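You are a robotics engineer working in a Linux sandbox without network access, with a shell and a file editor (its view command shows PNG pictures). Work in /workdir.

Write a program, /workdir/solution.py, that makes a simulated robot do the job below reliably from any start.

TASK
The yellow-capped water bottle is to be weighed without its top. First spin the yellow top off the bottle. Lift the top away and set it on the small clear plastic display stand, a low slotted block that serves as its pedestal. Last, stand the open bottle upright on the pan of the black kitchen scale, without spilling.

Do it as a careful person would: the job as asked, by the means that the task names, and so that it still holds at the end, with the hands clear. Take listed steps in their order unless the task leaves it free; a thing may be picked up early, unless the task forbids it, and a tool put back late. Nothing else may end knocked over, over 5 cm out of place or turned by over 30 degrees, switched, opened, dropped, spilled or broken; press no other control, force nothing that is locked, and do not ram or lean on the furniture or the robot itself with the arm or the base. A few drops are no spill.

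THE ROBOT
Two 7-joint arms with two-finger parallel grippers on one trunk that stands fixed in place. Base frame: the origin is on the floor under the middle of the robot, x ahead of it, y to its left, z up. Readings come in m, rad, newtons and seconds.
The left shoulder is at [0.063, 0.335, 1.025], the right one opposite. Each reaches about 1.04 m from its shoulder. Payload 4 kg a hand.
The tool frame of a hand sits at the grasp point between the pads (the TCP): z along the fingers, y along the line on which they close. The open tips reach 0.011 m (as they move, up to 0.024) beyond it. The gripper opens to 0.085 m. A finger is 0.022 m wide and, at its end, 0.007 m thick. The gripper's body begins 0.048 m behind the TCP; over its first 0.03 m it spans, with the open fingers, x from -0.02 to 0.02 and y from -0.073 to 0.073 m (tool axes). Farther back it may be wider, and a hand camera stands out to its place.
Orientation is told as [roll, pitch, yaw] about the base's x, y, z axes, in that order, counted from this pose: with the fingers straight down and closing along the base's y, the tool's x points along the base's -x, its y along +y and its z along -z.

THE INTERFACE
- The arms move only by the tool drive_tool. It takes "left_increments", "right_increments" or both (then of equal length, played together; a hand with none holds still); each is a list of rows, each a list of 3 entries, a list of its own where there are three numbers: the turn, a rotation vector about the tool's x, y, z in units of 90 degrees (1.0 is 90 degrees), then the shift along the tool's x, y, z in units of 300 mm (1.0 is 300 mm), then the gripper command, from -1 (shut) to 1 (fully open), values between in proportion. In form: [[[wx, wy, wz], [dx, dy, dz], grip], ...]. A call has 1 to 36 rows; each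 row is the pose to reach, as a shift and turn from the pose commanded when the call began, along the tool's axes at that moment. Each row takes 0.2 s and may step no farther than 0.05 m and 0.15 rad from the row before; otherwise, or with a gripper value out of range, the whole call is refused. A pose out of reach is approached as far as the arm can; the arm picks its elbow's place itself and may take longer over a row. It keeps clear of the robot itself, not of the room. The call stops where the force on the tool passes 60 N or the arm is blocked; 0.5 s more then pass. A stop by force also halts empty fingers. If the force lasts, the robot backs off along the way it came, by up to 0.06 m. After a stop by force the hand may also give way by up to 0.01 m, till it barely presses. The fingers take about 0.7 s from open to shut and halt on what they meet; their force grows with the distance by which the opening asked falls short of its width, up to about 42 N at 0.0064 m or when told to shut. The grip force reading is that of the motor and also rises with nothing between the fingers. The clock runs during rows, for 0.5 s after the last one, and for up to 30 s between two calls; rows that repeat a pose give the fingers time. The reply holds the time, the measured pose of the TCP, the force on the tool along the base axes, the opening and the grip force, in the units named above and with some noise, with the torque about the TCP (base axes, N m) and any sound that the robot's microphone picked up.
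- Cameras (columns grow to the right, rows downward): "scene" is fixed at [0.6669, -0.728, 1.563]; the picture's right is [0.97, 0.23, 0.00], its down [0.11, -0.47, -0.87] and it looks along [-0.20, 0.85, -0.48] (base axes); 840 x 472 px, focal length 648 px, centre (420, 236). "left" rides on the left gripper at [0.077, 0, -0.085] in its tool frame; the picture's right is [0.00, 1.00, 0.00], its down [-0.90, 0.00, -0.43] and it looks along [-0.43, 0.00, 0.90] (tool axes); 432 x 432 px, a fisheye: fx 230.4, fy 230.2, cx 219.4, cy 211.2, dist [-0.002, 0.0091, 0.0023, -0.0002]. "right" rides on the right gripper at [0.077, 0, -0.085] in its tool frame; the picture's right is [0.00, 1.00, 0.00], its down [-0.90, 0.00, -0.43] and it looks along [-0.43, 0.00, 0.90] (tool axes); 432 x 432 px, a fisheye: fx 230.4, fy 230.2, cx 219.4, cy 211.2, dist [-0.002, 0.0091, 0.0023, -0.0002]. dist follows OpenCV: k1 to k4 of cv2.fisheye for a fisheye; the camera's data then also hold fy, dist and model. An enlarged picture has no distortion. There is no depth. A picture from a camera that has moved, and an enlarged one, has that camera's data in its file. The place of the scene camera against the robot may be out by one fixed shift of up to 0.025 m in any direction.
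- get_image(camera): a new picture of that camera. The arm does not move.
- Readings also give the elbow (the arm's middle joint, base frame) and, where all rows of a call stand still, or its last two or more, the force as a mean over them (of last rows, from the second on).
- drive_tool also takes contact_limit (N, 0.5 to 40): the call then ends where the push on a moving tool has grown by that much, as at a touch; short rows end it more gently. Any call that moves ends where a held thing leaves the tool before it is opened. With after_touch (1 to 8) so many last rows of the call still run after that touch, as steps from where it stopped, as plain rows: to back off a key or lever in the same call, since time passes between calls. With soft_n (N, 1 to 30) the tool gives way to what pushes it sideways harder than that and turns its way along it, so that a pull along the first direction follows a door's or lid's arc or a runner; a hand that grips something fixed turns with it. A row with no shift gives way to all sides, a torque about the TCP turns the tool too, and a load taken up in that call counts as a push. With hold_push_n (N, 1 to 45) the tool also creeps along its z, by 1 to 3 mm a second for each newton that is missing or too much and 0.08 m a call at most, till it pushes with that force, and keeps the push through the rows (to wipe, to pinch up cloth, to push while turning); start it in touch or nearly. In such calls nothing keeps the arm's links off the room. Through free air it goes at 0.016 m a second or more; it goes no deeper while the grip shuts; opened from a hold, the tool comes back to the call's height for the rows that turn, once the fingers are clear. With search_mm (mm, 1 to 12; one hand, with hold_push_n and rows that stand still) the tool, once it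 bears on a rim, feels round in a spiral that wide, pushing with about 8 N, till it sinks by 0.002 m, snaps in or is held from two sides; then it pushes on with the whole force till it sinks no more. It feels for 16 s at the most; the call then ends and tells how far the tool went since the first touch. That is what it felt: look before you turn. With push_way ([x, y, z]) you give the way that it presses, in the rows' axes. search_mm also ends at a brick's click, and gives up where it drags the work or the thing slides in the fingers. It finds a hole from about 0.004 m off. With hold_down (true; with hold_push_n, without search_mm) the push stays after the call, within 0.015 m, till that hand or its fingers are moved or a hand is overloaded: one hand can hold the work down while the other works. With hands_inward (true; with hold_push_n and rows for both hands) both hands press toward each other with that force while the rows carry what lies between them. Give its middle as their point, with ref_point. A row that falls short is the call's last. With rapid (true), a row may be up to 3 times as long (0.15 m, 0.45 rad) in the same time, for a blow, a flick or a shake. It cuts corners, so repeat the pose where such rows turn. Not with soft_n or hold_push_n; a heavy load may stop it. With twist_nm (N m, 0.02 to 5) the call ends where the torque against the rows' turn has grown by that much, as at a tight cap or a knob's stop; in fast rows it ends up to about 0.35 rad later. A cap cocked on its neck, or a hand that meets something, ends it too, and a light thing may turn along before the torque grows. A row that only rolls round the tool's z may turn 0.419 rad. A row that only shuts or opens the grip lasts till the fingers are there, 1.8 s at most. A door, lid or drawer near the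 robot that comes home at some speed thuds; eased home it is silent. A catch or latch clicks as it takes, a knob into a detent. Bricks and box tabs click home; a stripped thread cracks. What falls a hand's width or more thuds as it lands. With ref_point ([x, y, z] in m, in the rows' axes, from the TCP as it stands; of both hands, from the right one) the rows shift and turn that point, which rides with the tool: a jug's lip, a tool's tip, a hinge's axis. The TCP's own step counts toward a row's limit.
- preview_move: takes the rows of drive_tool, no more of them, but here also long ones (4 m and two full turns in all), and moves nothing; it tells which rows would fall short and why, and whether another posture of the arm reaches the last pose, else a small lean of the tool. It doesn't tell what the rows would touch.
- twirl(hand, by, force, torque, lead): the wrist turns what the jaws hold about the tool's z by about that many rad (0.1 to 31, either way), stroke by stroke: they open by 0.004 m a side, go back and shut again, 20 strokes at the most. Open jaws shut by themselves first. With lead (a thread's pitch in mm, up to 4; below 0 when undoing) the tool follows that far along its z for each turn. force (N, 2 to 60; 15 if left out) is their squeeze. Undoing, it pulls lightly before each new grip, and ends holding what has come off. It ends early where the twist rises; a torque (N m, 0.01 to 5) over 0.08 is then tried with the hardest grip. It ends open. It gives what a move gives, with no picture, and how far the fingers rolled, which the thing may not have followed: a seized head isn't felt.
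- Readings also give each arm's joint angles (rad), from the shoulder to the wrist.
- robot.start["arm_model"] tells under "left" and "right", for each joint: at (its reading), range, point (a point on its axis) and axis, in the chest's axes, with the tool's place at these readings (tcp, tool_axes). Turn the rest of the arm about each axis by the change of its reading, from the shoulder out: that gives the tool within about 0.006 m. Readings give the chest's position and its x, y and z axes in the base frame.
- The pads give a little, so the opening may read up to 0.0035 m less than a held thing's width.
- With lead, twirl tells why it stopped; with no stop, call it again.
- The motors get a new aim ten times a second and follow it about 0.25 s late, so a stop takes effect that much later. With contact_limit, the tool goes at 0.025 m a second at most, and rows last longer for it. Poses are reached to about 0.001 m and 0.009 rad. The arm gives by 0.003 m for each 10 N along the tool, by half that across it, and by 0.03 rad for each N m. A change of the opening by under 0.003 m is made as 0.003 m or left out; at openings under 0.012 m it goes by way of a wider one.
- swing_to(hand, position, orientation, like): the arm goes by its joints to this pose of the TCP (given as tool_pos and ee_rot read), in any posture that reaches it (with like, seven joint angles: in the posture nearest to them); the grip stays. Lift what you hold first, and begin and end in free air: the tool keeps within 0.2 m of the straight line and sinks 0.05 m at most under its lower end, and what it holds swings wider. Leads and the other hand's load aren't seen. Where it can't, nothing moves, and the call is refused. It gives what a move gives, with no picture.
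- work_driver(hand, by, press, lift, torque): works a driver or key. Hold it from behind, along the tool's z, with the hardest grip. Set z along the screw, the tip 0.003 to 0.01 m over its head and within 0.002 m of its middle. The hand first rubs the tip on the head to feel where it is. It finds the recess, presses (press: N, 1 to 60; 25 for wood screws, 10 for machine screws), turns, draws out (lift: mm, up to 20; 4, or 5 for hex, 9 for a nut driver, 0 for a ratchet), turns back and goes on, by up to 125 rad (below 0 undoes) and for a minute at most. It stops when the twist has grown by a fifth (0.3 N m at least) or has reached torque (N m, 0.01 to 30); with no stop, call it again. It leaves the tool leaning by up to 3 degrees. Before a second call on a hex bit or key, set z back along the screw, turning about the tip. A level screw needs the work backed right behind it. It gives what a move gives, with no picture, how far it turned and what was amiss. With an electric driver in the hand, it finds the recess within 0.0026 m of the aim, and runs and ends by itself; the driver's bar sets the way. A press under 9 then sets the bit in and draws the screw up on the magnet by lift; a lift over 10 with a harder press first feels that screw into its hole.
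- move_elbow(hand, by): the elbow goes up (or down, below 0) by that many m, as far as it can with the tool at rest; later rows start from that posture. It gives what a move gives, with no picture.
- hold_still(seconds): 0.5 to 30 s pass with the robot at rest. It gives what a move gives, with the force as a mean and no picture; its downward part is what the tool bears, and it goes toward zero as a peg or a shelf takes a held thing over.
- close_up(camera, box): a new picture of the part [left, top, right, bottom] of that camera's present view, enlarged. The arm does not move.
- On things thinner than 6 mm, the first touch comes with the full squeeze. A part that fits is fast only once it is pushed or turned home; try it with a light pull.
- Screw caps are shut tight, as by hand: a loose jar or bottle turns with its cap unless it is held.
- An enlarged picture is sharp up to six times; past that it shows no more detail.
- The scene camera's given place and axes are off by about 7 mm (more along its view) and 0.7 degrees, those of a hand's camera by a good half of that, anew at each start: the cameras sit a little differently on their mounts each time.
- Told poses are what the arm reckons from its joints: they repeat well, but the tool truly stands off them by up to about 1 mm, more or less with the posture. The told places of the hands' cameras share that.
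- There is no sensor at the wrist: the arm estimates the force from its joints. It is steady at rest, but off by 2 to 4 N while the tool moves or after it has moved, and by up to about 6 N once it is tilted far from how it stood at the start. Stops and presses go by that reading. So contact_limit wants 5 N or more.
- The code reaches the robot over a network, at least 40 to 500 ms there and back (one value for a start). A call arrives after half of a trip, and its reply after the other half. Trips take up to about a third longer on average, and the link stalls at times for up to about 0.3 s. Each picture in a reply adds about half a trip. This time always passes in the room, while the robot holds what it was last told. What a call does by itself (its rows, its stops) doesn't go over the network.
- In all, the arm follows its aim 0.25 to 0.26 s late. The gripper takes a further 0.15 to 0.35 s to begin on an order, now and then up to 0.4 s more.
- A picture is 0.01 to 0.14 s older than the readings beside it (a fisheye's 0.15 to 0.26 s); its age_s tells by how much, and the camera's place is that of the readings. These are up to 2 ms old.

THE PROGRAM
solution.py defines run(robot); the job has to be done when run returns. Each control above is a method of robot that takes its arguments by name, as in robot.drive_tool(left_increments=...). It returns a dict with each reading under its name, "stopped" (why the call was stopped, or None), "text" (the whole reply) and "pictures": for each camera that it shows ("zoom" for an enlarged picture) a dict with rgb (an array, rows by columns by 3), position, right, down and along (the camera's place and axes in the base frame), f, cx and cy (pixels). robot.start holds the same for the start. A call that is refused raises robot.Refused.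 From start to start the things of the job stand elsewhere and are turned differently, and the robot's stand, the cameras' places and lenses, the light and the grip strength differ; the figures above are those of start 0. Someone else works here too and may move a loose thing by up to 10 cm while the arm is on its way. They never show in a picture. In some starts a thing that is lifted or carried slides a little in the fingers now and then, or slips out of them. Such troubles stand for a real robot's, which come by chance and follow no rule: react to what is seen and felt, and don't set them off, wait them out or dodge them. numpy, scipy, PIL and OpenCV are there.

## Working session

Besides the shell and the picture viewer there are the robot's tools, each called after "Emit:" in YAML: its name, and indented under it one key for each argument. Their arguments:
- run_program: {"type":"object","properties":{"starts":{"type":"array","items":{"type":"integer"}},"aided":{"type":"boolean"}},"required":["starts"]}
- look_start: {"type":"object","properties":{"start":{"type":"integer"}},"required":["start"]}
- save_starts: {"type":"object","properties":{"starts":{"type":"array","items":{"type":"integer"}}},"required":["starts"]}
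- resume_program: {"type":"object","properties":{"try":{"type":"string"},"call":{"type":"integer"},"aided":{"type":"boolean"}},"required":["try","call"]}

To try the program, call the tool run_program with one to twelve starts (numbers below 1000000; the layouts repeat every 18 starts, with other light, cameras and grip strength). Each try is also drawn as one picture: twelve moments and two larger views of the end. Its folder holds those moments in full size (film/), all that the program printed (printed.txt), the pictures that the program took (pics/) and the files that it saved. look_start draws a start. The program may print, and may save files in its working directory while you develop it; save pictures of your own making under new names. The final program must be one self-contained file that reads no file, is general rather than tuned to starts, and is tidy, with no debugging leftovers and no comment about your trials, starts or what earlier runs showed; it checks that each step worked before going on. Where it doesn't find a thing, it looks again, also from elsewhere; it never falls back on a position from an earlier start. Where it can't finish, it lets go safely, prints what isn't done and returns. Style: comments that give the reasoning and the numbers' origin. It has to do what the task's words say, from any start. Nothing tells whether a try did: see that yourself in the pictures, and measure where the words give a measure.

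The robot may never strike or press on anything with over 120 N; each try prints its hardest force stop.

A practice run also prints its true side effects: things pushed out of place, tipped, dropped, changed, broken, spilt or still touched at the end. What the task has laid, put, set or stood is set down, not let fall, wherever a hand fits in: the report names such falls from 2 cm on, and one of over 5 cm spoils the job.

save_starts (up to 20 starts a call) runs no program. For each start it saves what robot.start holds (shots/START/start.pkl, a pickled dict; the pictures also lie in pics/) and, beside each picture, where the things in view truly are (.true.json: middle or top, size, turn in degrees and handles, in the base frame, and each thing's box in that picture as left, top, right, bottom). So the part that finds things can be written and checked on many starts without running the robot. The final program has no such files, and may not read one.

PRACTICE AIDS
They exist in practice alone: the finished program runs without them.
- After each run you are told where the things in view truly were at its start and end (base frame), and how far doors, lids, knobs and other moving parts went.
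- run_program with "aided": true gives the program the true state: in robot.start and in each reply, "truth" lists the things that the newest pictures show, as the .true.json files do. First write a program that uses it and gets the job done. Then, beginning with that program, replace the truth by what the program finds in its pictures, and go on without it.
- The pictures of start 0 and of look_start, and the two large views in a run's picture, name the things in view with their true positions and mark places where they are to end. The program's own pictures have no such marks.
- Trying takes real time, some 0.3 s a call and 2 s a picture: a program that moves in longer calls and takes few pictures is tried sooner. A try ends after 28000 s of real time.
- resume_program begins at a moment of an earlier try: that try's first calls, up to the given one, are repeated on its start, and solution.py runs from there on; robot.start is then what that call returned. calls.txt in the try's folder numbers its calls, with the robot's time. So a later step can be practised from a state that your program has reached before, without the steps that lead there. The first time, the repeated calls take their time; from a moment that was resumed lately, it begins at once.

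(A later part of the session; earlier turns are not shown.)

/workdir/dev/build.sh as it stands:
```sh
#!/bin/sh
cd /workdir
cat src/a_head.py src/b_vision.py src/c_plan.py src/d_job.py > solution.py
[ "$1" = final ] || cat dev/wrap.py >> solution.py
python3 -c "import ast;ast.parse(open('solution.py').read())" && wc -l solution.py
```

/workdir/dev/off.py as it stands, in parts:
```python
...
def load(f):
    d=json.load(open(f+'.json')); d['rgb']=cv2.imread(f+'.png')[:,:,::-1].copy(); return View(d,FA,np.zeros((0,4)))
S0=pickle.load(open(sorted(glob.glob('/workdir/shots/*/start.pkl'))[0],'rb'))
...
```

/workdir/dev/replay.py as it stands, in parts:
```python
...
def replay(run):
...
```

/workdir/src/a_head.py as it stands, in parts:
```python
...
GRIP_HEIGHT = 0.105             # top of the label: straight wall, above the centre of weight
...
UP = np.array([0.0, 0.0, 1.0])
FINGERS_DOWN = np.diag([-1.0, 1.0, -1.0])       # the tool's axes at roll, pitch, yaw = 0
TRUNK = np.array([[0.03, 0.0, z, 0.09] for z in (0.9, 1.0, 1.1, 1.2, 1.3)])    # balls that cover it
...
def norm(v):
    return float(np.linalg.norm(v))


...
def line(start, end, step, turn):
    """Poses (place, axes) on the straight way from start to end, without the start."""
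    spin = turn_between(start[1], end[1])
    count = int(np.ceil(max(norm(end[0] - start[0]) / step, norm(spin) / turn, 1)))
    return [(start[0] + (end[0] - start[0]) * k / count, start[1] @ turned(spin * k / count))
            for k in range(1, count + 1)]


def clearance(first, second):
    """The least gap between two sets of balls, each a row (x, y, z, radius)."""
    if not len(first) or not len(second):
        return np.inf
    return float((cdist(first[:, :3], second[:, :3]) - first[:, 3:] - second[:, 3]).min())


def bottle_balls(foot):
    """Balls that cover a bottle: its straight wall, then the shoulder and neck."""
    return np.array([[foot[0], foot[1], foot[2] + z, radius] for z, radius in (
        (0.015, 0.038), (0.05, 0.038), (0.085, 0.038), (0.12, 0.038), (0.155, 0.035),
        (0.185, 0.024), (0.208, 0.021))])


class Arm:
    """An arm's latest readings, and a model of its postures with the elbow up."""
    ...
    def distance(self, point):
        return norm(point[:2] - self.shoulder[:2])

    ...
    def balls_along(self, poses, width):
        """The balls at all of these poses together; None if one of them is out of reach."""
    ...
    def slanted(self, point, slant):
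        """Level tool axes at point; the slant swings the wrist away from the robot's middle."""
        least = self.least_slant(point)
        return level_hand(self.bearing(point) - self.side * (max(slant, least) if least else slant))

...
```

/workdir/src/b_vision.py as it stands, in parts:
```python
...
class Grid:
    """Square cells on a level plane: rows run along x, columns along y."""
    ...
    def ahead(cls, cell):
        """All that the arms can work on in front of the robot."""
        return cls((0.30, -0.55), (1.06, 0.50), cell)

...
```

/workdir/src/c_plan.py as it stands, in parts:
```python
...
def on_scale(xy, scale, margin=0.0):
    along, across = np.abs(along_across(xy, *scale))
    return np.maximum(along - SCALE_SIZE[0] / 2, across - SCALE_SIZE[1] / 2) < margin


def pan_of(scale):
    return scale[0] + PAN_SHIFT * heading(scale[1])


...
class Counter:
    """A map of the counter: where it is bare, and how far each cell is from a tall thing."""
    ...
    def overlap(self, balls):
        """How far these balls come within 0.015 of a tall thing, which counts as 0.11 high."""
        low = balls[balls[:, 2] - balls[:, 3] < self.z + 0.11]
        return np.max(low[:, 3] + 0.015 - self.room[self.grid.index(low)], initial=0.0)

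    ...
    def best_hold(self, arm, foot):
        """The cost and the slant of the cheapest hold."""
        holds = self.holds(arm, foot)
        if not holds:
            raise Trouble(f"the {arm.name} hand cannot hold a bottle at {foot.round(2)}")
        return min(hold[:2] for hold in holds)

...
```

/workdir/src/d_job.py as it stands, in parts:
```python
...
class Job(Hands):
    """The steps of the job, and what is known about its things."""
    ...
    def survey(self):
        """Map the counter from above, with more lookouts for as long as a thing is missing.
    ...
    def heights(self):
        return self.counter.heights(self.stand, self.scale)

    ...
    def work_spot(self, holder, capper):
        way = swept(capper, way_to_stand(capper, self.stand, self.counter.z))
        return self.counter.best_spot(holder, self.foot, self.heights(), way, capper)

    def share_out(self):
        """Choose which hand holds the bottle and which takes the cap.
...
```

View /workdir/runs/027_start301/film.png

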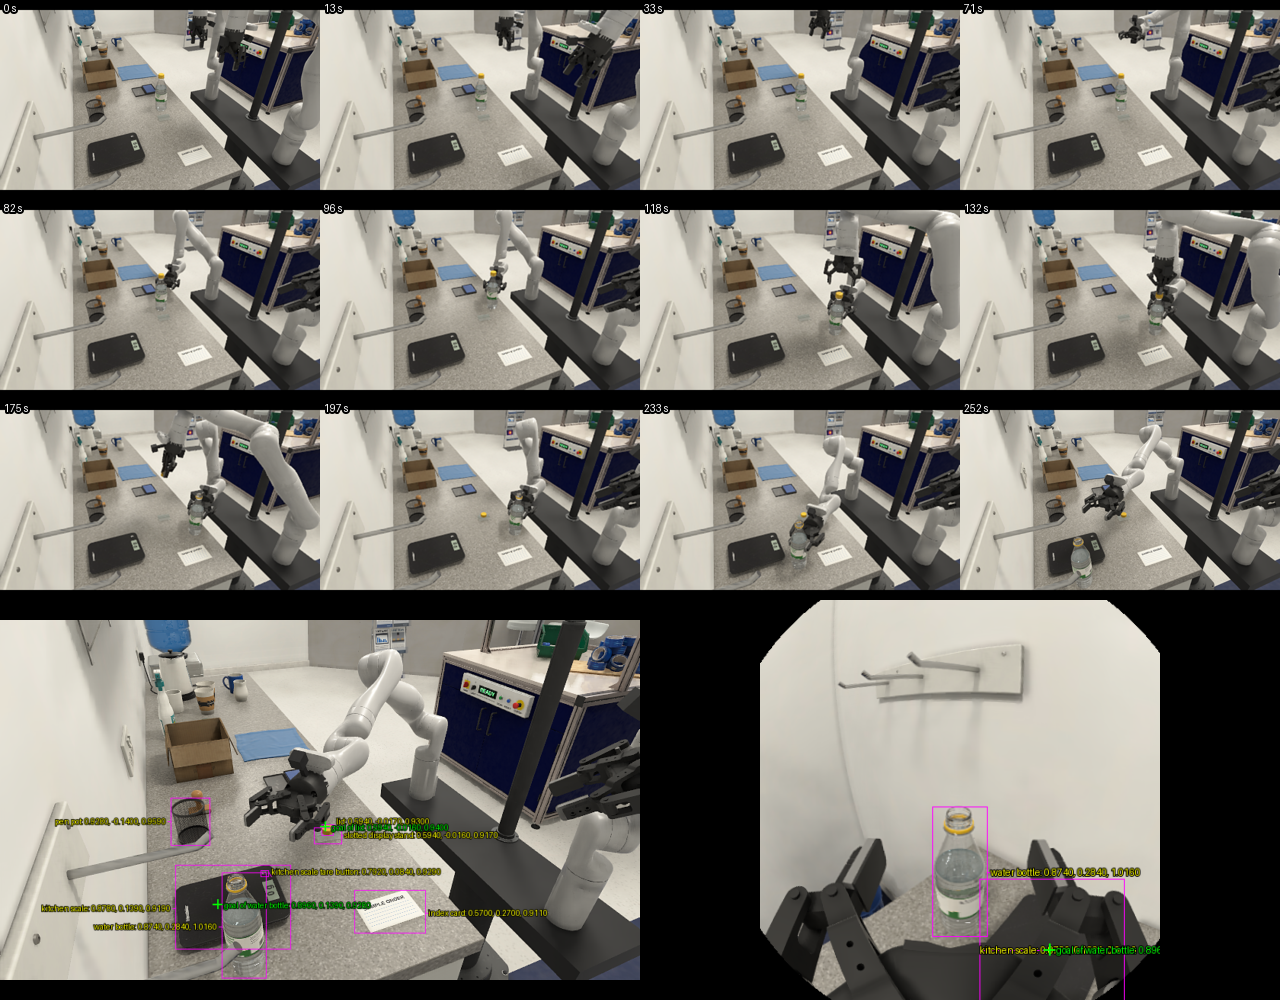

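```bash
cd /workdir; tail -45 runs/027_start301/calls.txt | cut -c1-220; cat dev/replay.py
```

```text
51 131.9 s drive_tool
52 133.3 s drive_tool
53 135.4 s drive_tool
54 137.5 s drive_tool
55 165.5 s twirl
56 168.3 s drive_tool
57 172.0 s drive_tool
58 174.6 s drive_tool
59 175.1 s get_image
60 179.2 s drive_tool
61 182.1 s drive_tool
62 183.9 s drive_tool
63 185.7 s drive_tool
64 188.6 s drive_tool
65 189.1 s get_image
66 191.2 s drive_tool
67 191.7 s get_image
68 196.6 s drive_tool
69 197.1 s get_image
70 197.9 s get_image
71 203.8 s swing_to
72 204.3 s get_image
73 207.7 s swing_to
74 208.2 s get_image
75 215.7 s swing_to
76 216.2 s get_image
77 218.2 s drive_tool
78 218.7 s get_image
79 221.9 s drive_tool
80 222.4 s get_image
81 225.6 s drive_tool
82 226.1 s get_image
83 229.3 s drive_tool
84 229.9 s get_image
85 233.1 s drive_tool
86 233.7 s get_image
87 237.0 s drive_tool
88 237.6 s get_image
89 240.7 s drive_tool
90 241.2 s get_image
91 242.9 s drive_tool
92 245.4 s drive_tool
93 247.0 s drive_tool
94 249.2 s drive_tool
95 251.3 s drive_tool
"""Replay a survey offline from a try's pictures."""
import sys; sys.path.insert(0,'dev')
from off import *
def replay(run):
    F=iter(pics(run))
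    class R:
        start=S0
        def get_image(self,camera):
            f=next(F); assert f.endswith(camera),f
            d=json.load(open(f+'.json')); d['rgb']=cv2.imread(f+'.png')[:,:,::-1].copy()
            return {'pictures':{camera:d}}
    J=Job(R())
    def swing(a,pos,rot): a.pos,a.rot=pos,rot; a.elbow=a.posture(pos,rot)[1]
    J.swing=swing
    return J
if __name__=='__main__':
    G=globals()
    for n in ('rough_height','calibrate','find_cap','find_stand','find_scale','fit_rectangle'):
        def w(n=n,f=G[n]):
            def g(*a,**k):
                t=time.time(); r=f(*a,**k)
                print(n, (r[0],len(r[1])) if n=='calibrate' else r, '%.1fs'%(time.time()-t)); G['last_'+n]=a; return r
            return g
        G[n]=w()
        import off; setattr(off,n,G[n])
    J=replay(sys.argv[1])
    try: J.survey()
    except (StopIteration,MemoryError,Trouble) as e: print(repr(e)[:80])
```

View /workdir/runs/027_start303/film.png

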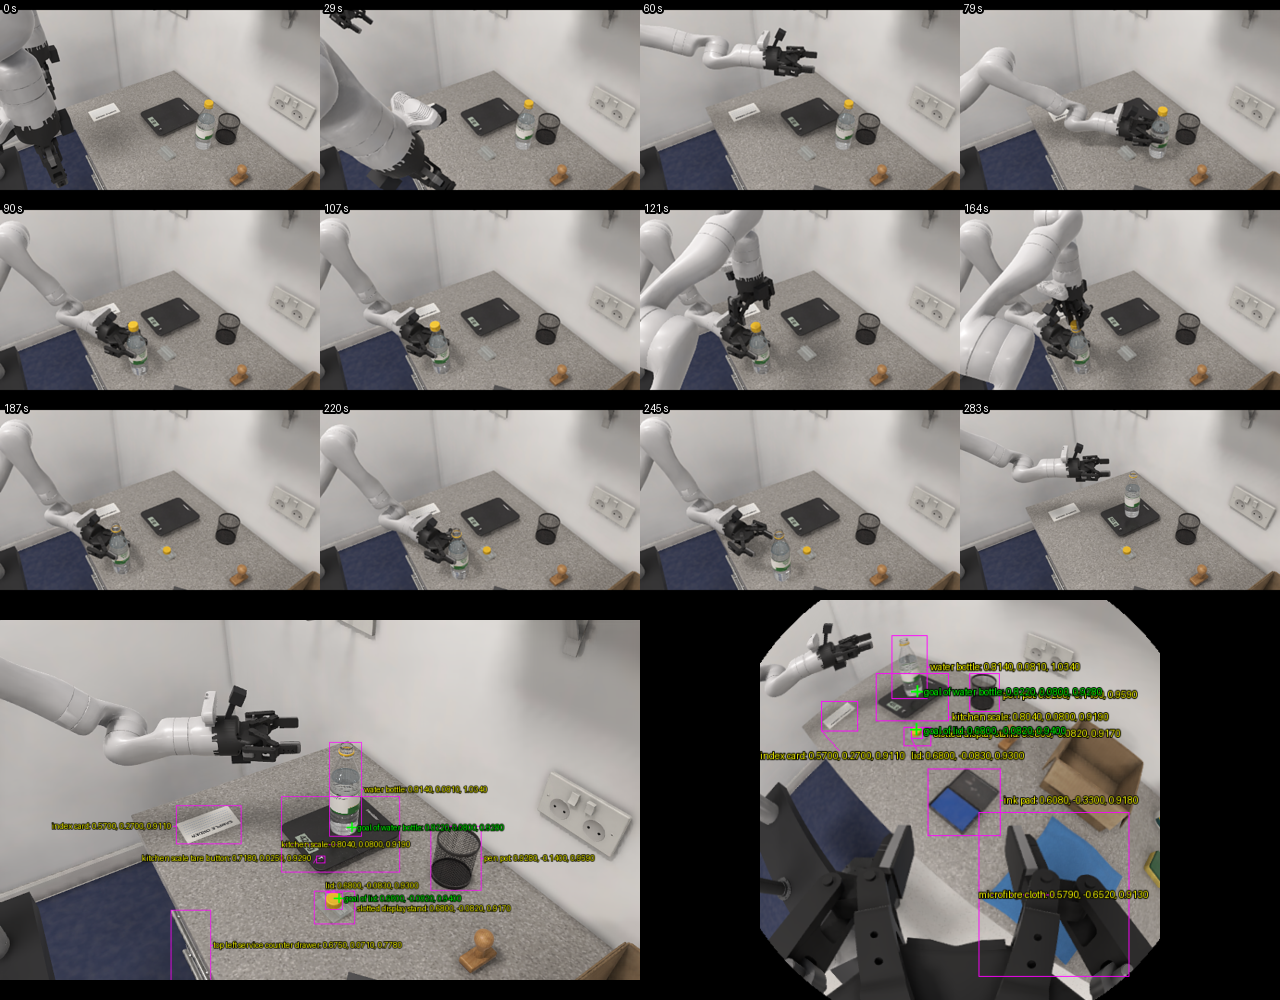

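```bash
cd /workdir && cat dev/off.py dev/sq.py; ls dev dev/cache | head -120; awk '{printf "%s:%s:%s ", $1,$2,substr($4,1,5)}' runs/027_start303/calls.txt
```

```text
import sys,pickle,time,json,glob,re
exec(''.join(open('/workdir/src/'+f).read() for f in('a_head.py','b_vision.py','c_plan.py','d_job.py')))
np.set_printoptions(precision=3,suppress=True,linewidth=170)
class FA: mount_error=np.zeros(6)
def pics(run): return sorted(f[:-4] for f in glob.glob(f'/workdir/runs/{run}/pics/*.png') if '/000_' not in f)
def load(f):
    d=json.load(open(f+'.json')); d['rgb']=cv2.imread(f+'.png')[:,:,::-1].copy(); return View(d,FA,np.zeros((0,4)))
S0=pickle.load(open(sorted(glob.glob('/workdir/shots/*/start.pkl'))[0],'rb'))
def survey_views(run):
    class R: start=S0
    J=Job(R); A={a.name:a for a in J.arms}; F=pics(run)[:6]; V=[]
    def put(a,l):
        a.pos,a.rot=a.lookout(*l); a.elbow=a.posture(a.pos,a.rot)[1]
    plan=[(NEAR_LOOKOUT,NEAR_LOOKOUT)]*2+[(SIDE_LOOKOUT,SIDE_LOOKOUT)]*2+[(FAR_LOOKOUTS[0],SIDE_LOOKOUT),(REST,FAR_LOOKOUTS[0])]
    for f,(l,r) in zip(F,plan):
        put(A['left'],l); put(A['right'],r)
        d=json.load(open(f+'.json')); d['rgb']=cv2.imread(f+'.png')[:,:,::-1].copy()
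        V.append(View(d,A[f.split('_')[-1]],np.vstack([a.balls_now() for a in A.values()])))
    return J,V
def truth0(run):
    l=open(f'/workdir/runs/{run}/log.txt').readline()
    return {k:np.array([a,b,c],float) for k,a,b,c in re.findall(r'\b([BCSP]) (-?[\d.]+) (-?[\d.]+) (-?[\d.]+)',l)}
import sys; sys.path.insert(0,'dev')
from off import *
TR={}
for d in glob.glob('/workdir/shots/*'):
    n=int(re.findall(r'\d+',d.split('/')[-1])[0])%18
    for f in glob.glob(d+'/**/*.true.json',recursive=True):
        j=json.load(open(f)); j=j if isinstance(j,list) else j.get('things',j)
        for t in j:
            if t['name']=='slotted display stand': TR[n]=t
def cached():
    for f in sorted(glob.glob('/workdir/dev/cache/*.pkl')):
        vs,z,sure,foot=pickle.load(open(f,'rb')); views=[]
        for d in vs: v=View.__new__(View); v.__dict__.update(d); views.append(v)
        run=f.split('/')[-1][:-4]; yield run,TR.get(int(run.split('start')[1])%18),views,z
if __name__=='__main__':
    print(len(TR),TR[0])
    rows=[]
    for run,t,views,z in cached():
        if not re.search('start(209|204|42|19|35|213)$',run): continue
        c=np.array(t['centre']); g=Grid.around(c,0.06,0.002); row=[];row2=[]
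        for v in views:
            s=Surface(v,g,z+STAND_PLATE,z); col=v.top(g,z+STAND_PLATE)[0]
            row.append(np.exp(col).clip(0,255).astype(np.uint8))
            e=np.dstack([(s.stand+0.3)/1.8*255]*3); e[s.white]=(255,0,0); e[~s.seen]=(0,0,160); row2.append(e.astype(np.uint8))
        rows+=[np.hstack([x[:60,:60] for x in row]+[x[:60,:60] for x in row2])]
    cv2.imwrite('/workdir/dev/m.png',cv2.resize(np.vstack(rows)[:,:,::-1],None,fx=1.8,fy=1.8,interpolation=0))
dev:
base.py
build.sh
cache
cache.py
cal.pkl
drop.py
dsum.sh
edge.py
hand.png
hk.py
kin.py
m.png
mont.py
mont2.py
moved.py
off.py
replay.py
ring.py
ring2.py
scene0.png
scene1.png
scene2.png
sl.py
sol_009.py
sq.py
sq2.py
sq3.py
sq4.py
sq5.py
sub.py
sum.py
t.py
t1.py
t10.py
t11.py
t12.py
t13.py
t14.py
t15.py
t16.py
t17.py
t18.py
t19.py
t2.py
t20.py
t21.py
t3.py
t4.py
t5.py
t6.py
t7.py
t8.py
t9.py
tr.py
v.png
v1.py
v2.py
wrap.py

dev/cache:
009_start18.pkl
009_start19.pkl
009_start22.pkl
009_start31.pkl
009_start33.pkl
009_start34.pkl
009_start35.pkl
009_start38.pkl
009_start39.pkl
009_start42.pkl
011_start36.pkl
011_start37.pkl
011_start41.pkl
011_start43.pkl
011_start44.pkl
011_start47.pkl
012_start36.pkl
012_start37.pkl
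012_start44.pkl
012_start48.pkl
012_start53.pkl
017_start22.pkl
017_start27.pkl
017_start35.pkl
020_start100.pkl
020_start101.pkl
020_start102.pkl
020_start103.pkl
020_start104.pkl
020_start105.pkl
021_start200.pkl
021_start201.pkl
021_start202.pkl
021_start203.pkl
021_start204.pkl
021_start205.pkl
021_start206.pkl
021_start207.pkl
021_start208.pkl
022_start209.pkl
022_start210.pkl
022_start211.pkl
022_start212.pkl
022_start213.pkl
022_start214.pkl
022_start215.pkl
022_start216.pkl
022_start217.pkl
1:1.6:swing 2:3.6:swing 3:3.8:get_i 4:4.0:get_i 5:11.7:swing 6:19.2:swing 7:19.3:get_i 8:19.6:get_i 9:22.3:swing 10:22.4:get_i 11:28.6:swing 12:28.9:get_i 13:31.7:swing 14:31.8:get_i 15:37.9:swing 16:38.0:get_i 17:60.2:swing 18:61.7:drive 19:61.8:get_i 20:63.6:drive 21:63.8:get_i 22:65.5:drive 23:65.7:get_i 24:67.3:drive 25:67.4:get_i 26:68.8:drive 27:68.9:get_i 28:70.3:drive 29:72.3:drive 30:74.1:get_i 31:75.7:drive 32:75.9:get_i 33:78.5:drive 34:78.7:get_i 35:81.3:drive 36:81.4:get_i 37:84.0:drive 38:84.2:get_i 39:86.8:drive 40:87.0:get_i 41:89.6:drive 42:89.7:get_i 43:91.3:drive 44:92.8:drive 45:94.7:drive 46:95.7:drive 47:95.9:get_i 48:97.5:drive 49:97.6:get_i 50:99.0:drive 51:101.0:drive 52:101.1:get_i 53:102.6:drive 54:102.7:get_i 55:105.4:drive 56:105.5:get_i 57:107.2:drive 58:108.4:drive 59:110.3:drive 60:111.3:drive 61:111.5:get_i 62:113.0:drive 63:113.2:get_i 64:114.6:drive 65:116.6:drive 66:117.4:drive 67:120.8:drive 68:120.9:get_i 69:126.3:drive 70:126.5:get_i 71:128.3:drive 72:129.3:drive 73:131.5:drive 74:132.5:drive 75:134.2:drive 76:135.8:drive 77:164.2:twirl 78:166.7:drive 79:169.9:drive 80:172.0:drive 81:172.1:get_i 82:175.6:drive 83:178.0:drive 84:179.2:drive 85:180.7:drive 86:183.1:drive 87:183.2:get_i 88:187.2:drive 89:187.3:get_i 90:187.6:get_i 91:188.7:get_i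 92:191.4:drive 93:191.5:get_i 94:191.8:get_i 95:192.1:get_i 96:194.4:drive 97:195.6:drive 98:197.4:drive 99:198.5:drive 100:198.6:get_i 101:200.2:drive 102:200.4:get_i 103:201.8:drive 104:203.7:drive 105:203.8:get_i 106:205.3:drive 107:205.4:get_i 108:208.1:drive 109:208.2:get_i 110:208.5:get_i 111:208.8:get_i 112:211.0:drive 113:212.2:drive 114:214.1:drive 115:215.2:drive 116:215.3:get_i 117:216.7:drive 118:216.9:get_i 119:218.2:drive 120:220.2:drive 121:220.3:get_i 122:222.5:drive 123:222.6:get_i 124:222.9:get_i 125:223.2:get_i 126:225.6:drive 127:227.0:drive 128:228.8:drive 129:229.9:drive 130:230.1:get_i 131:231.6:drive 132:231.8:get_i 133:233.2:drive 134:235.3:drive 135:235.5:get_i 136:238.1:drive 137:238.2:get_i 138:238.5:get_i 139:238.8:get_i 140:240.9:drive 141:242.1:drive 142:244.0:drive 143:245.1:drive 144:245.3:get_i 145:246.9:drive 146:247.1:get_i 147:248.5:drive 148:250.5:drive 149:250.7:get_i 150:252.1:drive 151:252.2:get_i 152:254.9:drive 153:255.0:get_i 154:257.8:drive 155:257.9:get_i 156:260.5:drive 157:260.7:get_i 158:263.3:drive 159:263.4:get_i 160:266.1:drive 161:266.2:get_i 162:268.8:drive 163:269.0:get_i 164:271.6:drive 165:271.7:get_i 166:273.0:drive 167:273.1:get_i 168:273.4:get_i 169:273.7:get_i 170:276.6:drive 171:277.8:drive 172:279.7:drive 173:279.8:get_i 174:280.1:get_i 175:281.3:get_i 176:283.1:drive 177:283.2:get_i 
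```

```bash
cd /workdir && cat dev/cache.py; cat > dev/cache2.py <<'EOF'
"""Cache the whole survey result (counter, stand, scale, foot) for runs."""
import sys; sys.path.insert(0,'dev')
from replay import *
from multiprocessing import Pool
import os
def one(run):
    out=f'/workdir/dev/maps/{run}.pkl'
    if os.path.exists(out): return
    J=replay(run)
    try: J.survey()
    except Exception as e: print(run,repr(e)[:80]); return
    c=J.counter
    pickle.dump(dict(counter=vars(c)|{'grid':None},stand=J.stand,scale=J.scale,foot=J.foot),open(out,'wb'))
if __name__=='__main__':
    os.makedirs('/workdir/dev/maps',exist_ok=True)
    runs=[d.split('/')[-1] for p in sys.argv[1:] for d in glob.glob('/workdir/runs/'+p)]
    with Pool(4) as p: p.map(one,runs,1)
EOF
nproc; OMP_NUM_THREADS=1 OPENBLAS_NUM_THREADS=1 timeout 550 python3 dev/cache2.py '021_*' '022_*' '027_*' '020_*'; ls dev/maps | wc -l
```

```text
import sys; sys.path.insert(0,'dev')
from replay import *
import os
from multiprocessing import Pool
def one(run):
    out='/workdir/dev/cache/%s.pkl'%run
    if os.path.exists(out): return
    J=replay(run); views=[]
    for lookout in (NEAR_LOOKOUT, SIDE_LOOKOUT):
        for arm in J.arms: J.swing(arm,*arm.lookout(*lookout))
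        views+=[J.look(a) for a in J.arms]
    for arm in J.arms:
        for each in (FAR_LOOKOUTS[0],REST):
            J.swing(arm,*arm.lookout(*each)); views.append(J.look(arm))
    z=rough_height(views); z,sure=calibrate(J.arms,views,match_speckles(views,z),z)
    foot=at_height(find_cap(views,z+MARK_SHUT,z),z)
    for v in views: v.hide(bottle_balls(foot)); v.arm=None
    pickle.dump(([vars(v) for v in views],z,sure,foot),open(out,'wb'))
os.makedirs('/workdir/dev/cache',exist_ok=True)
runs=[d.split('/')[-1] for p in sys.argv[1:] for d in sorted(glob.glob('/workdir/runs/%s_*'%p))]
with Pool(4) as P: P.map(one,runs,1)
2
33
```

```bash
cd /workdir && cat > dev/plans.py <<'EOF'
import sys; sys.path.insert(0,'dev')
from off import *
def job_of(f):
    d=pickle.load(open(f,'rb'))
    class R: start=S0
    J=Job(R); c=Counter.__new__(Counter); c.__dict__.update(d['counter']); c.grid=Grid.ahead(0.005)
    J.counter,J.stand,J.scale,J.foot=c,d['stand'],d['scale'],d['foot']; return J
def check(J,start,goal,s0,s1):
    arm=J.holder; c=J.counter
    route=c.route(arm,start,goal,J.stand,J.scale)
    bad=0; tr=9; ov=0; st=9
    for p,s in zip(route,np.linspace(s0,s1,len(route))):
        rot=arm.slanted(p,s); pos=p+GRIP_HEIGHT*UP-0.004*rot[:,2]
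        b=arm.balls_along([(pos,rot)],0.064)
        if b is None: bad+=1; continue
        tr=min(tr,clearance(b,TRUNK)); ov=max(ov,c.overlap(np.vstack([b,bottle_balls(p)]))); st=min(st,norm((p-J.stand[0])[:2]))
    L=np.linalg.norm(np.diff(route,axis=0),axis=1).sum()
    return route,'L%.2f far%.2f bad%d trunk%.2f ov%.3f stand%.3f'%(L,max(arm.distance(p) for p in route),bad,tr,ov,st)
if __name__=='__main__':
    tiles=[]
    for f in sorted(glob.glob('/workdir/dev/maps/%s.pkl'%(sys.argv[1] if len(sys.argv)>1 else '*')),key=lambda f:int(f.split('start')[1][:-4])%18):
        J=job_of(f); n=int(f.split('start')[1][:-4]); c=J.counter
        try: J.share_out()
        except Trouble as e: print(n,e); continue
        _,spot,sl=J.work_spot(J.holder,J.capper); s0=c.best_hold(J.holder,J.foot)[1]; pan=pan_of(J.scale); s2=c.best_hold(J.holder,pan)[1]
        r1,t1=check(J,J.foot,spot,s0,sl) if spot is not J.foot else (np.zeros((0,3)),'-')
        r2,t2=check(J,spot,pan,sl,s2)
        print(n%18,n,J.holder.name[0],t1,'|',t2)
        h=J.heights(); im=np.dstack([c.inside*60+c.bare*80+(h==0)*60]*3).astype(np.uint8); im[c.room==0]=(0,0,200); im[on_scale(c.grid.xy,J.scale)]=(90,40,40)
        im=cv2.resize(im,None,fx=2,fy=2,interpolation=0)
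        P=lambda p:tuple(int(v) for v in ((p[:2]-c.grid.low)/0.0025)[::-1])
        for r,col in((r1,(0,160,0)),(r2,(0,255,255))):
            for a,b in zip(r,r[1:]): cv2.line(im,P(a),P(b),col,2)
        cv2.circle(im,P(J.stand[0]),10,(255,0,255),2); cv2.circle(im,P(J.foot),12,(0,160,0),1); cv2.circle(im,P(spot),12,(0,255,255),1)
        im=np.ascontiguousarray(im[::-1,::-1]); cv2.putText(im,f'{n} {J.holder.name[0]}',(5,20),0,.7,(255,255,255),2); tiles.append(cv2.resize(im,None,fx=.6,fy=.6,interpolation=cv2.INTER_AREA))
    tiles+=[tiles[0]*0]*(-len(tiles)%6)
    cv2.imwrite('/workdir/dev/m.png',np.vstack([np.hstack(tiles[i:i+6]) for i in range(0,len(tiles),6)]))
EOF
OMP_NUM_THREADS=1 timeout 550 python3 dev/plans.py; python3 -c "
import sys; sys.path.insert(0,'dev')
from off import *
a=Arm('right',S0); print(a.upper,a.fore,a.hand,a.upper+a.fore+a.hand)"
```

```text
0 216 l - | L0.75 far0.81 bad0 trunk0.18 ov0.000 stand0.131
0 306 l - | L0.76 far0.81 bad0 trunk0.18 ov0.000 stand0.133
1 217 l L0.27 far0.80 bad0 trunk0.05 ov0.054 stand0.208 | L0.50 far0.77 bad0 trunk0.05 ov0.054 stand0.199
1 307 l L0.27 far0.80 bad0 trunk0.05 ov0.000 stand0.221 | L0.51 far0.77 bad0 trunk0.05 ov0.000 stand0.174
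2 308 l - | L0.68 far0.80 bad0 trunk0.06 ov0.003 stand0.116
2 200 l - | L0.67 far0.80 bad0 trunk0.06 ov0.003 stand0.116
3 201 l L0.06 far0.64 bad0 trunk0.05 ov0.000 stand0.258 | L0.49 far0.75 bad0 trunk0.05 ov0.000 stand0.237
4 202 l L0.09 far0.64 bad0 trunk0.05 ov0.019 stand0.205 | L0.42 far0.69 bad0 trunk0.05 ov0.000 stand0.212
5 203 l L0.21 far0.83 bad0 trunk0.13 ov0.000 stand0.138 | L0.51 far0.84 bad0 trunk0.13 ov0.000 stand0.093
6 204 r L0.25 far0.63 bad0 trunk0.14 ov0.000 stand0.314 | L0.51 far0.95 bad0 trunk0.17 ov0.070 stand0.232
7 205 l L0.29 far0.79 bad0 trunk0.08 ov0.000 stand0.115 | L0.70 far0.86 bad0 trunk0.08 ov0.000 stand0.092
8 206 l L0.23 far0.81 bad0 trunk0.14 ov0.000 stand0.160 | L0.49 far0.85 bad0 trunk0.14 ov0.000 stand0.121
9 207 l L0.27 far0.83 bad0 trunk0.05 ov0.007 stand0.176 | L0.47 far0.73 bad0 trunk0.05 ov0.000 stand0.113
10 100 l L0.35 far0.82 bad0 trunk0.16 ov0.000 stand0.114 | L0.50 far0.79 bad0 trunk0.19 ov0.000 stand0.097
10 208 r L0.42 far0.69 bad0 trunk0.07 ov0.000 stand0.208 | L0.47 far0.93 bad0 trunk0.07 ov0.000 stand0.275
11 209 l L0.08 far0.64 bad0 trunk0.05 ov0.000 stand0.160 | L0.67 far0.86 bad0 trunk0.05 ov0.007 stand0.166
11 101 l L0.08 far0.64 bad0 trunk0.05 ov0.000 stand0.160 | L0.49 far0.86 bad0 trunk0.05 ov0.000 stand0.239
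12 102 l - | L0.50 far0.81 bad0 trunk0.08 ov0.000 stand0.092
12 300 l - | L0.50 far0.80 bad0 trunk0.08 ov0.000 stand0.093
12 210 l - | L0.50 far0.81 bad0 trunk0.08 ov0.000 stand0.092
13 211 l L0.18 far0.72 bad0 trunk0.14 ov0.040 stand0.089 | L0.64 far0.88 bad0 trunk0.14 ov0.040 stand0.162
13 301 r L0.30 far0.64 bad0 trunk0.07 ov0.000 stand0.089 | L0.59 far1.02 bad0 trunk0.07 ov0.024 stand0.186
13 103 l L0.16 far0.72 bad0 trunk0.06 ov0.049 stand0.089 | L0.63 far0.88 bad0 trunk0.06 ov0.049 stand0.094
14 302 l L0.26 far0.75 bad0 trunk0.15 ov0.000 stand0.231 | L0.55 far0.80 bad0 trunk0.15 ov0.000 stand0.142
14 104 l L0.36 far0.75 bad0 trunk0.06 ov0.054 stand0.217 | L0.64 far0.81 bad0 trunk0.06 ov0.054 stand0.163
14 212 l L0.28 far0.75 bad0 trunk0.14 ov0.000 stand0.230 | L0.58 far0.80 bad0 trunk0.14 ov0.060 stand0.140
15 213 l L0.32 far0.89 bad0 trunk0.10 ov0.000 stand0.114 | L0.49 far0.86 bad0 trunk0.10 ov0.000 stand0.093
15 303 l L0.38 far0.89 bad0 trunk0.16 ov0.000 stand0.092 | L0.56 far0.86 bad0 trunk0.17 ov0.000 stand0.092
15 105 l L0.33 far0.89 bad0 trunk0.16 ov0.000 stand0.119 | L0.50 far0.86 bad0 trunk0.16 ov0.000 stand0.093
16 214 l - | L0.51 far0.81 bad0 trunk0.07 ov0.000 stand0.090
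16 304 l - | L0.50 far0.80 bad0 trunk0.07 ov0.000 stand0.090
17 305 r L0.14 far0.58 bad0 trunk0.19 ov0.000 stand0.205 | L0.41 far0.82 bad0 trunk0.17 ov0.030 stand0.205
17 215 r L0.11 far0.55 bad0 trunk0.19 ov0.000 stand0.239 | L0.42 far0.82 bad0 trunk0.17 ov0.027 stand0.216
0.42074115633574416 0.3144172770905442 0.3095001453957887 1.044658578822077
```

View /workdir/dev/m.png

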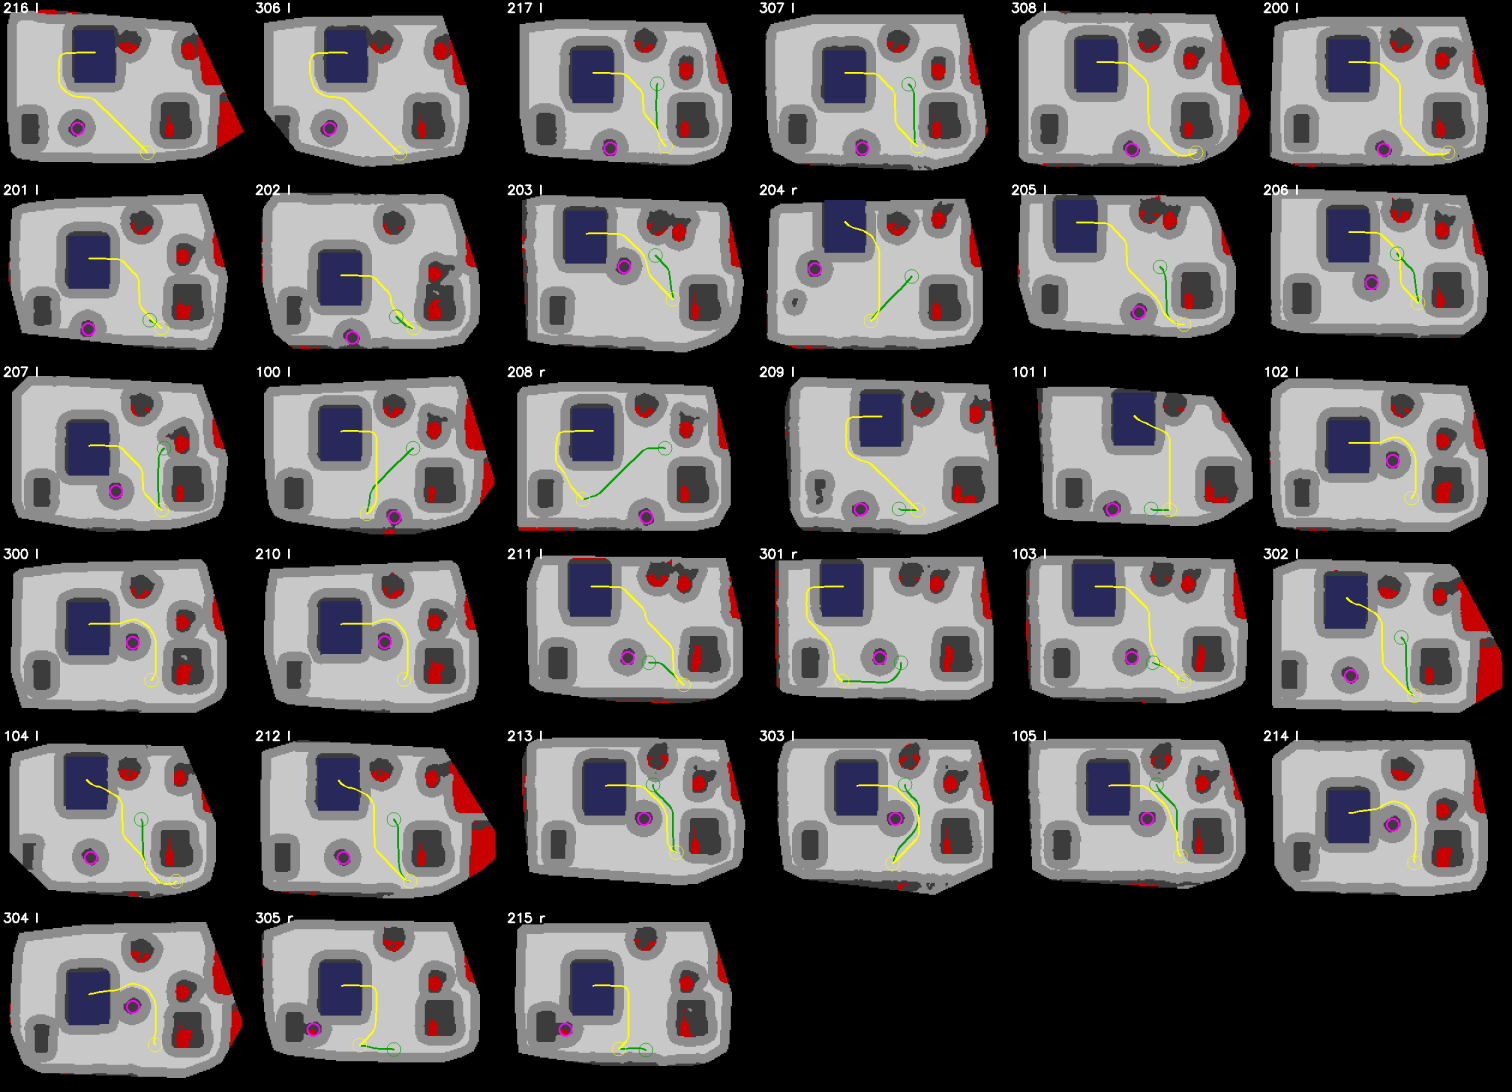

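```bash
cd /workdir && cat src/a_head.py src/b_vision.py src/c_plan.py src/d_job.py > solution.py && cat >> solution.py <<'EOF'

def run(robot):
    np.set_printoptions(precision=3, suppress=True)
    s = robot.start
    print({k: s[k] for k in s if k.startswith("right_") or k in ("stopped", "text")})
    pos = np.array(s["right_tool_pos"]); rot = Rotation.from_euler("xyz", s["right_ee_rot"]).as_matrix() @ FINGERS_DOWN
    sh = np.array([0.063, -0.335, 1.025]); out = pos - sh; out[2] = 0; d = norm(out); out /= d
    print("dist", d)
    for goal in (0.96, 0.98, 1.0, 1.01, 1.02, 1.03):
        r = robot.preview_move(right_increments=[[[0, 0, 0], (rot.T @ out * (goal - d) / 0.3).tolist(), -1]])
        print(goal, r["text"][:300])
EOF
```

```text
(no output)
```

Emit:
resume_program:
  try: "027_start301"
  call: 89

```text
start 301: the program ran to its end; ended at 244 s after 6 calls; force stops 0; side effects: bottle is still touched; picture: runs/028_start301/film.png
truly, at the start (base frame, m): water bottle middle [0.575, -0.103, 1.016], turned 124.0 degrees; lid middle [0.575, -0.103, 1.12], turned 124.0 degrees; slotted display stand middle [0.594, -0.016, 0.917], turned 174.0 degrees; kitchen scale pan top [0.896, 0.139, 0.928], turned -90.0 degrees; index card middle [0.57, 0.27, 0.911], turned 180.0 degrees; ink pad middle [0.608, -0.33, 0.918], turned -90.0 degrees
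truly, at the end (base frame, m): water bottle middle [0.873, 0.283, 1.017], turned 116.0 degrees; slotted display stand middle [0.594, -0.016, 0.917], turned 174.0 degrees; kitchen scale pan top [0.896, 0.139, 0.928], turned -90.0 degrees; kitchen scale middle [0.878, 0.139, 0.919], turned -90.0 degrees; index card middle [0.57, 0.27, 0.911], turned 180.0 degrees; top left service counter drawer middle [0.675, 0.071, 0.778], slid to 0.0 (shut 0.0, open 0.475); pen pot middle [0.928, -0.14, 0.959], turned -90.0 degrees
truly, parts that move: kitchen scale tare button slides from 0 (shut) to 2 (open) mm: -0 at the start, -0 to -0 on the way, -0 at the end; top left service counter drawer slides from 0 (shut) to 475 (open) mm: 0 at the start, 0 to 0 on the way, 0 at the end; second left service counter drawer slides from 0 (shut) to 475 (open) mm: 0 at the start, 0 to 0 on the way, 0 at the end
{'stopped': None, 'text': "time_s: 240.7\nleft_tool_pos: [0.4502, 0.4604, 1.28]\nleft_ee_rot: [0.007, 0.897, 2.447]\nleft_ft_force: [-3.6, 0.1, 0.3]\nleft_wrist_torque: [-0.03, -0.28, 0.31]\nleft_width: 0.0551\nleft_gripper_force: 0.0\nleft_joint angles: [-0.929, 0.094, 0.028, 1.384, -0.904, 1.696, 1.546]\nleft_elbow: [0.079, 0.3648, 1.4442]\nright_tool_pos: [0.8699, 0.2802, 1.0162]\nright_ee_rot: [-0.161, 1.532, -2.583]\nright_ft_force: [0.6, 1.0, -0.6]\nright_wrist_torque: [-0.32, 0.04, 0.1]\nright_width: 0.0581\nright_gripper_force: 43.3\nright_joint angles: [0.506, 1.361, -0.469, 0.559, 0.319, -0.255, 0.148]\nright_elbow: [0.4221, -0.1361, 1.1149]\nright joints allow a turn about the tool's z of: [6.283, -5.934]\nchest position: [0.0001, 0.0001, 1.0247]\nchest axes: [[1.0, 0.0, -0.0001], [0.0, 1.0, 0.0], [0.0001, 0.0, 1.0]]", 'right_tool_pos': [0.8699, 0.2802, 1.0162], 'right_ee_rot':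 [-0.161, 1.532, -2.583], 'right_ft_force': [0.6, 1.0, -0.6], 'right_wrist_torque': [-0.32, 0.04, 0.1], 'right_width': 0.0581, 'right_gripper_force': 43.3, 'right_joint angles': [0.506, 1.361, -0.469, 0.559, 0.319, -0.255, 0.148], 'right_elbow': [0.4221, -0.1361, 1.1149]}
dist 1.0146716956730388
0.96 every row is in reach
0.98 every row is in reach
1.0 every row is in reach
1.01 every row is in reach
1.02 every row is in reach
1.03 every row is in reach
```

```bash
cd /workdir && sh dev/build.sh
```

```text
1575 solution.py
```

Emit:
run_program:
  starts: [301,303]
  aided: true

```text
start 301: the program ran to its end; ended at 225 s after 99 calls; force stops 0; side effects: none; picture: runs/029_start301/film.png
truly, at the start (base frame, m): water bottle middle [0.575, -0.103, 1.016], turned 124.0 degrees; lid middle [0.575, -0.103, 1.12], turned 124.0 degrees; slotted display stand middle [0.594, -0.016, 0.917], turned 174.0 degrees; kitchen scale pan top [0.896, 0.139, 0.928], turned -90.0 degrees; index card middle [0.57, 0.27, 0.911], turned 180.0 degrees; ink pad middle [0.608, -0.33, 0.918], turned -90.0 degrees
truly, at the end (base frame, m): water bottle middle [0.893, 0.137, 1.034], turned 168.0 degrees; lid middle [0.595, -0.017, 0.93], turned -163.0 degrees; slotted display stand middle [0.594, -0.016, 0.917], turned 174.0 degrees; kitchen scale pan top [0.896, 0.139, 0.928], turned -90.0 degrees; kitchen scale tare button middle [0.792, 0.084, 0.929], slid to -0.0 (shut 0.0, open 0.002); kitchen scale middle [0.878, 0.139, 0.919], turned -90.0 degrees; index card middle [0.57, 0.27, 0.911], turned 180.0 degrees; pen pot middle [0.928, -0.14, 0.959], turned -90.0 degrees; ink pad middle [0.608, -0.33, 0.918], turned -90.0 degrees; microfibre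 cloth middle [0.579, -0.652, 0.913], its own corners [[0.45, -0.511, 0.913], [0.437, -0.771, 0.913], [0.7, -0.787, 0.913], [0.713, -0.527, 0.913]], 100% lying open
truly, parts that move: kitchen scale tare button slides from 0 (shut) to 2 (open) mm: -0 at the start, -0 to -0 on the way, -0 at the end; socket switch turns from -7 (shut) to 7 (open) degrees: -7 at the start, -7 to -7 on the way, -7 at the end; second socket switch turns from -7 (shut) to 7 (open) degrees: 7 at the start, 7 to 7 on the way, 7 at the end

start 303: the program ran to its end; ended at 195 s after 97 calls; force stops 0; side effects: none; picture: runs/029_start303/film.png
truly, at the start (base frame, m): water bottle middle [0.825, -0.119, 1.016], turned 33.0 degrees; lid middle [0.825, -0.119, 1.12], turned 33.0 degrees; slotted display stand middle [0.68, -0.082, 0.917], turned -85.0 degrees; kitchen scale pan top [0.822, 0.08, 0.928], turned -90.0 degrees; index card middle [0.57, 0.27, 0.911], turned 180.0 degrees; ink pad middle [0.608, -0.33, 0.918], turned -90.0 degrees
truly, at the end (base frame, m): water bottle middle [0.824, 0.076, 1.034], turned 47.0 degrees; lid middle [0.68, -0.083, 0.93], turned -22.0 degrees; slotted display stand middle [0.68, -0.082, 0.917], turned -85.0 degrees; kitchen scale pan top [0.822, 0.08, 0.928], turned -90.0 degrees; kitchen scale tare button middle [0.718, 0.025, 0.929], slid to -0.0 (shut 0.0, open 0.002); kitchen scale middle [0.804, 0.08, 0.919], turned -90.0 degrees; index card middle [0.57, 0.27, 0.911], turned 180.0 degrees; pen pot middle [0.928, -0.14, 0.959], turned -90.0 degrees; top left service counter drawer middle [0.675, 0.071, 0.778], slid to 0.0 (shut 0.0, open 0.475); ink pad middle [0.608, -0.33, 0.918], turned -90.0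 degrees; microfibre cloth middle [0.579, -0.652, 0.913], its own corners [[0.45, -0.511, 0.913], [0.437, -0.771, 0.913], [0.7, -0.787, 0.913], [0.713, -0.527, 0.913]], 100% lying open
truly, parts that move: kitchen scale tare button slides from 0 (shut) to 2 (open) mm: -0 at the start, -0 to -0 on the way, -0 at the end; socket switch turns from -7 (shut) to 7 (open) degrees: -7 at the start, -7 to -7 on the way, -7 at the end; second socket switch turns from -7 (shut) to 7 (open) degrees: 7 at the start, 7 to 7 on the way, 7 at the end; top left service counter drawer slides from 0 (shut) to 475 (open) mm: 0 at the start, 0 to 0 on the way, 0 at the end; second left service counter drawer slides from 0 (shut) to 475 (open) mm: 0 at the start, 0 to 0 on the way, 0 at the end
```

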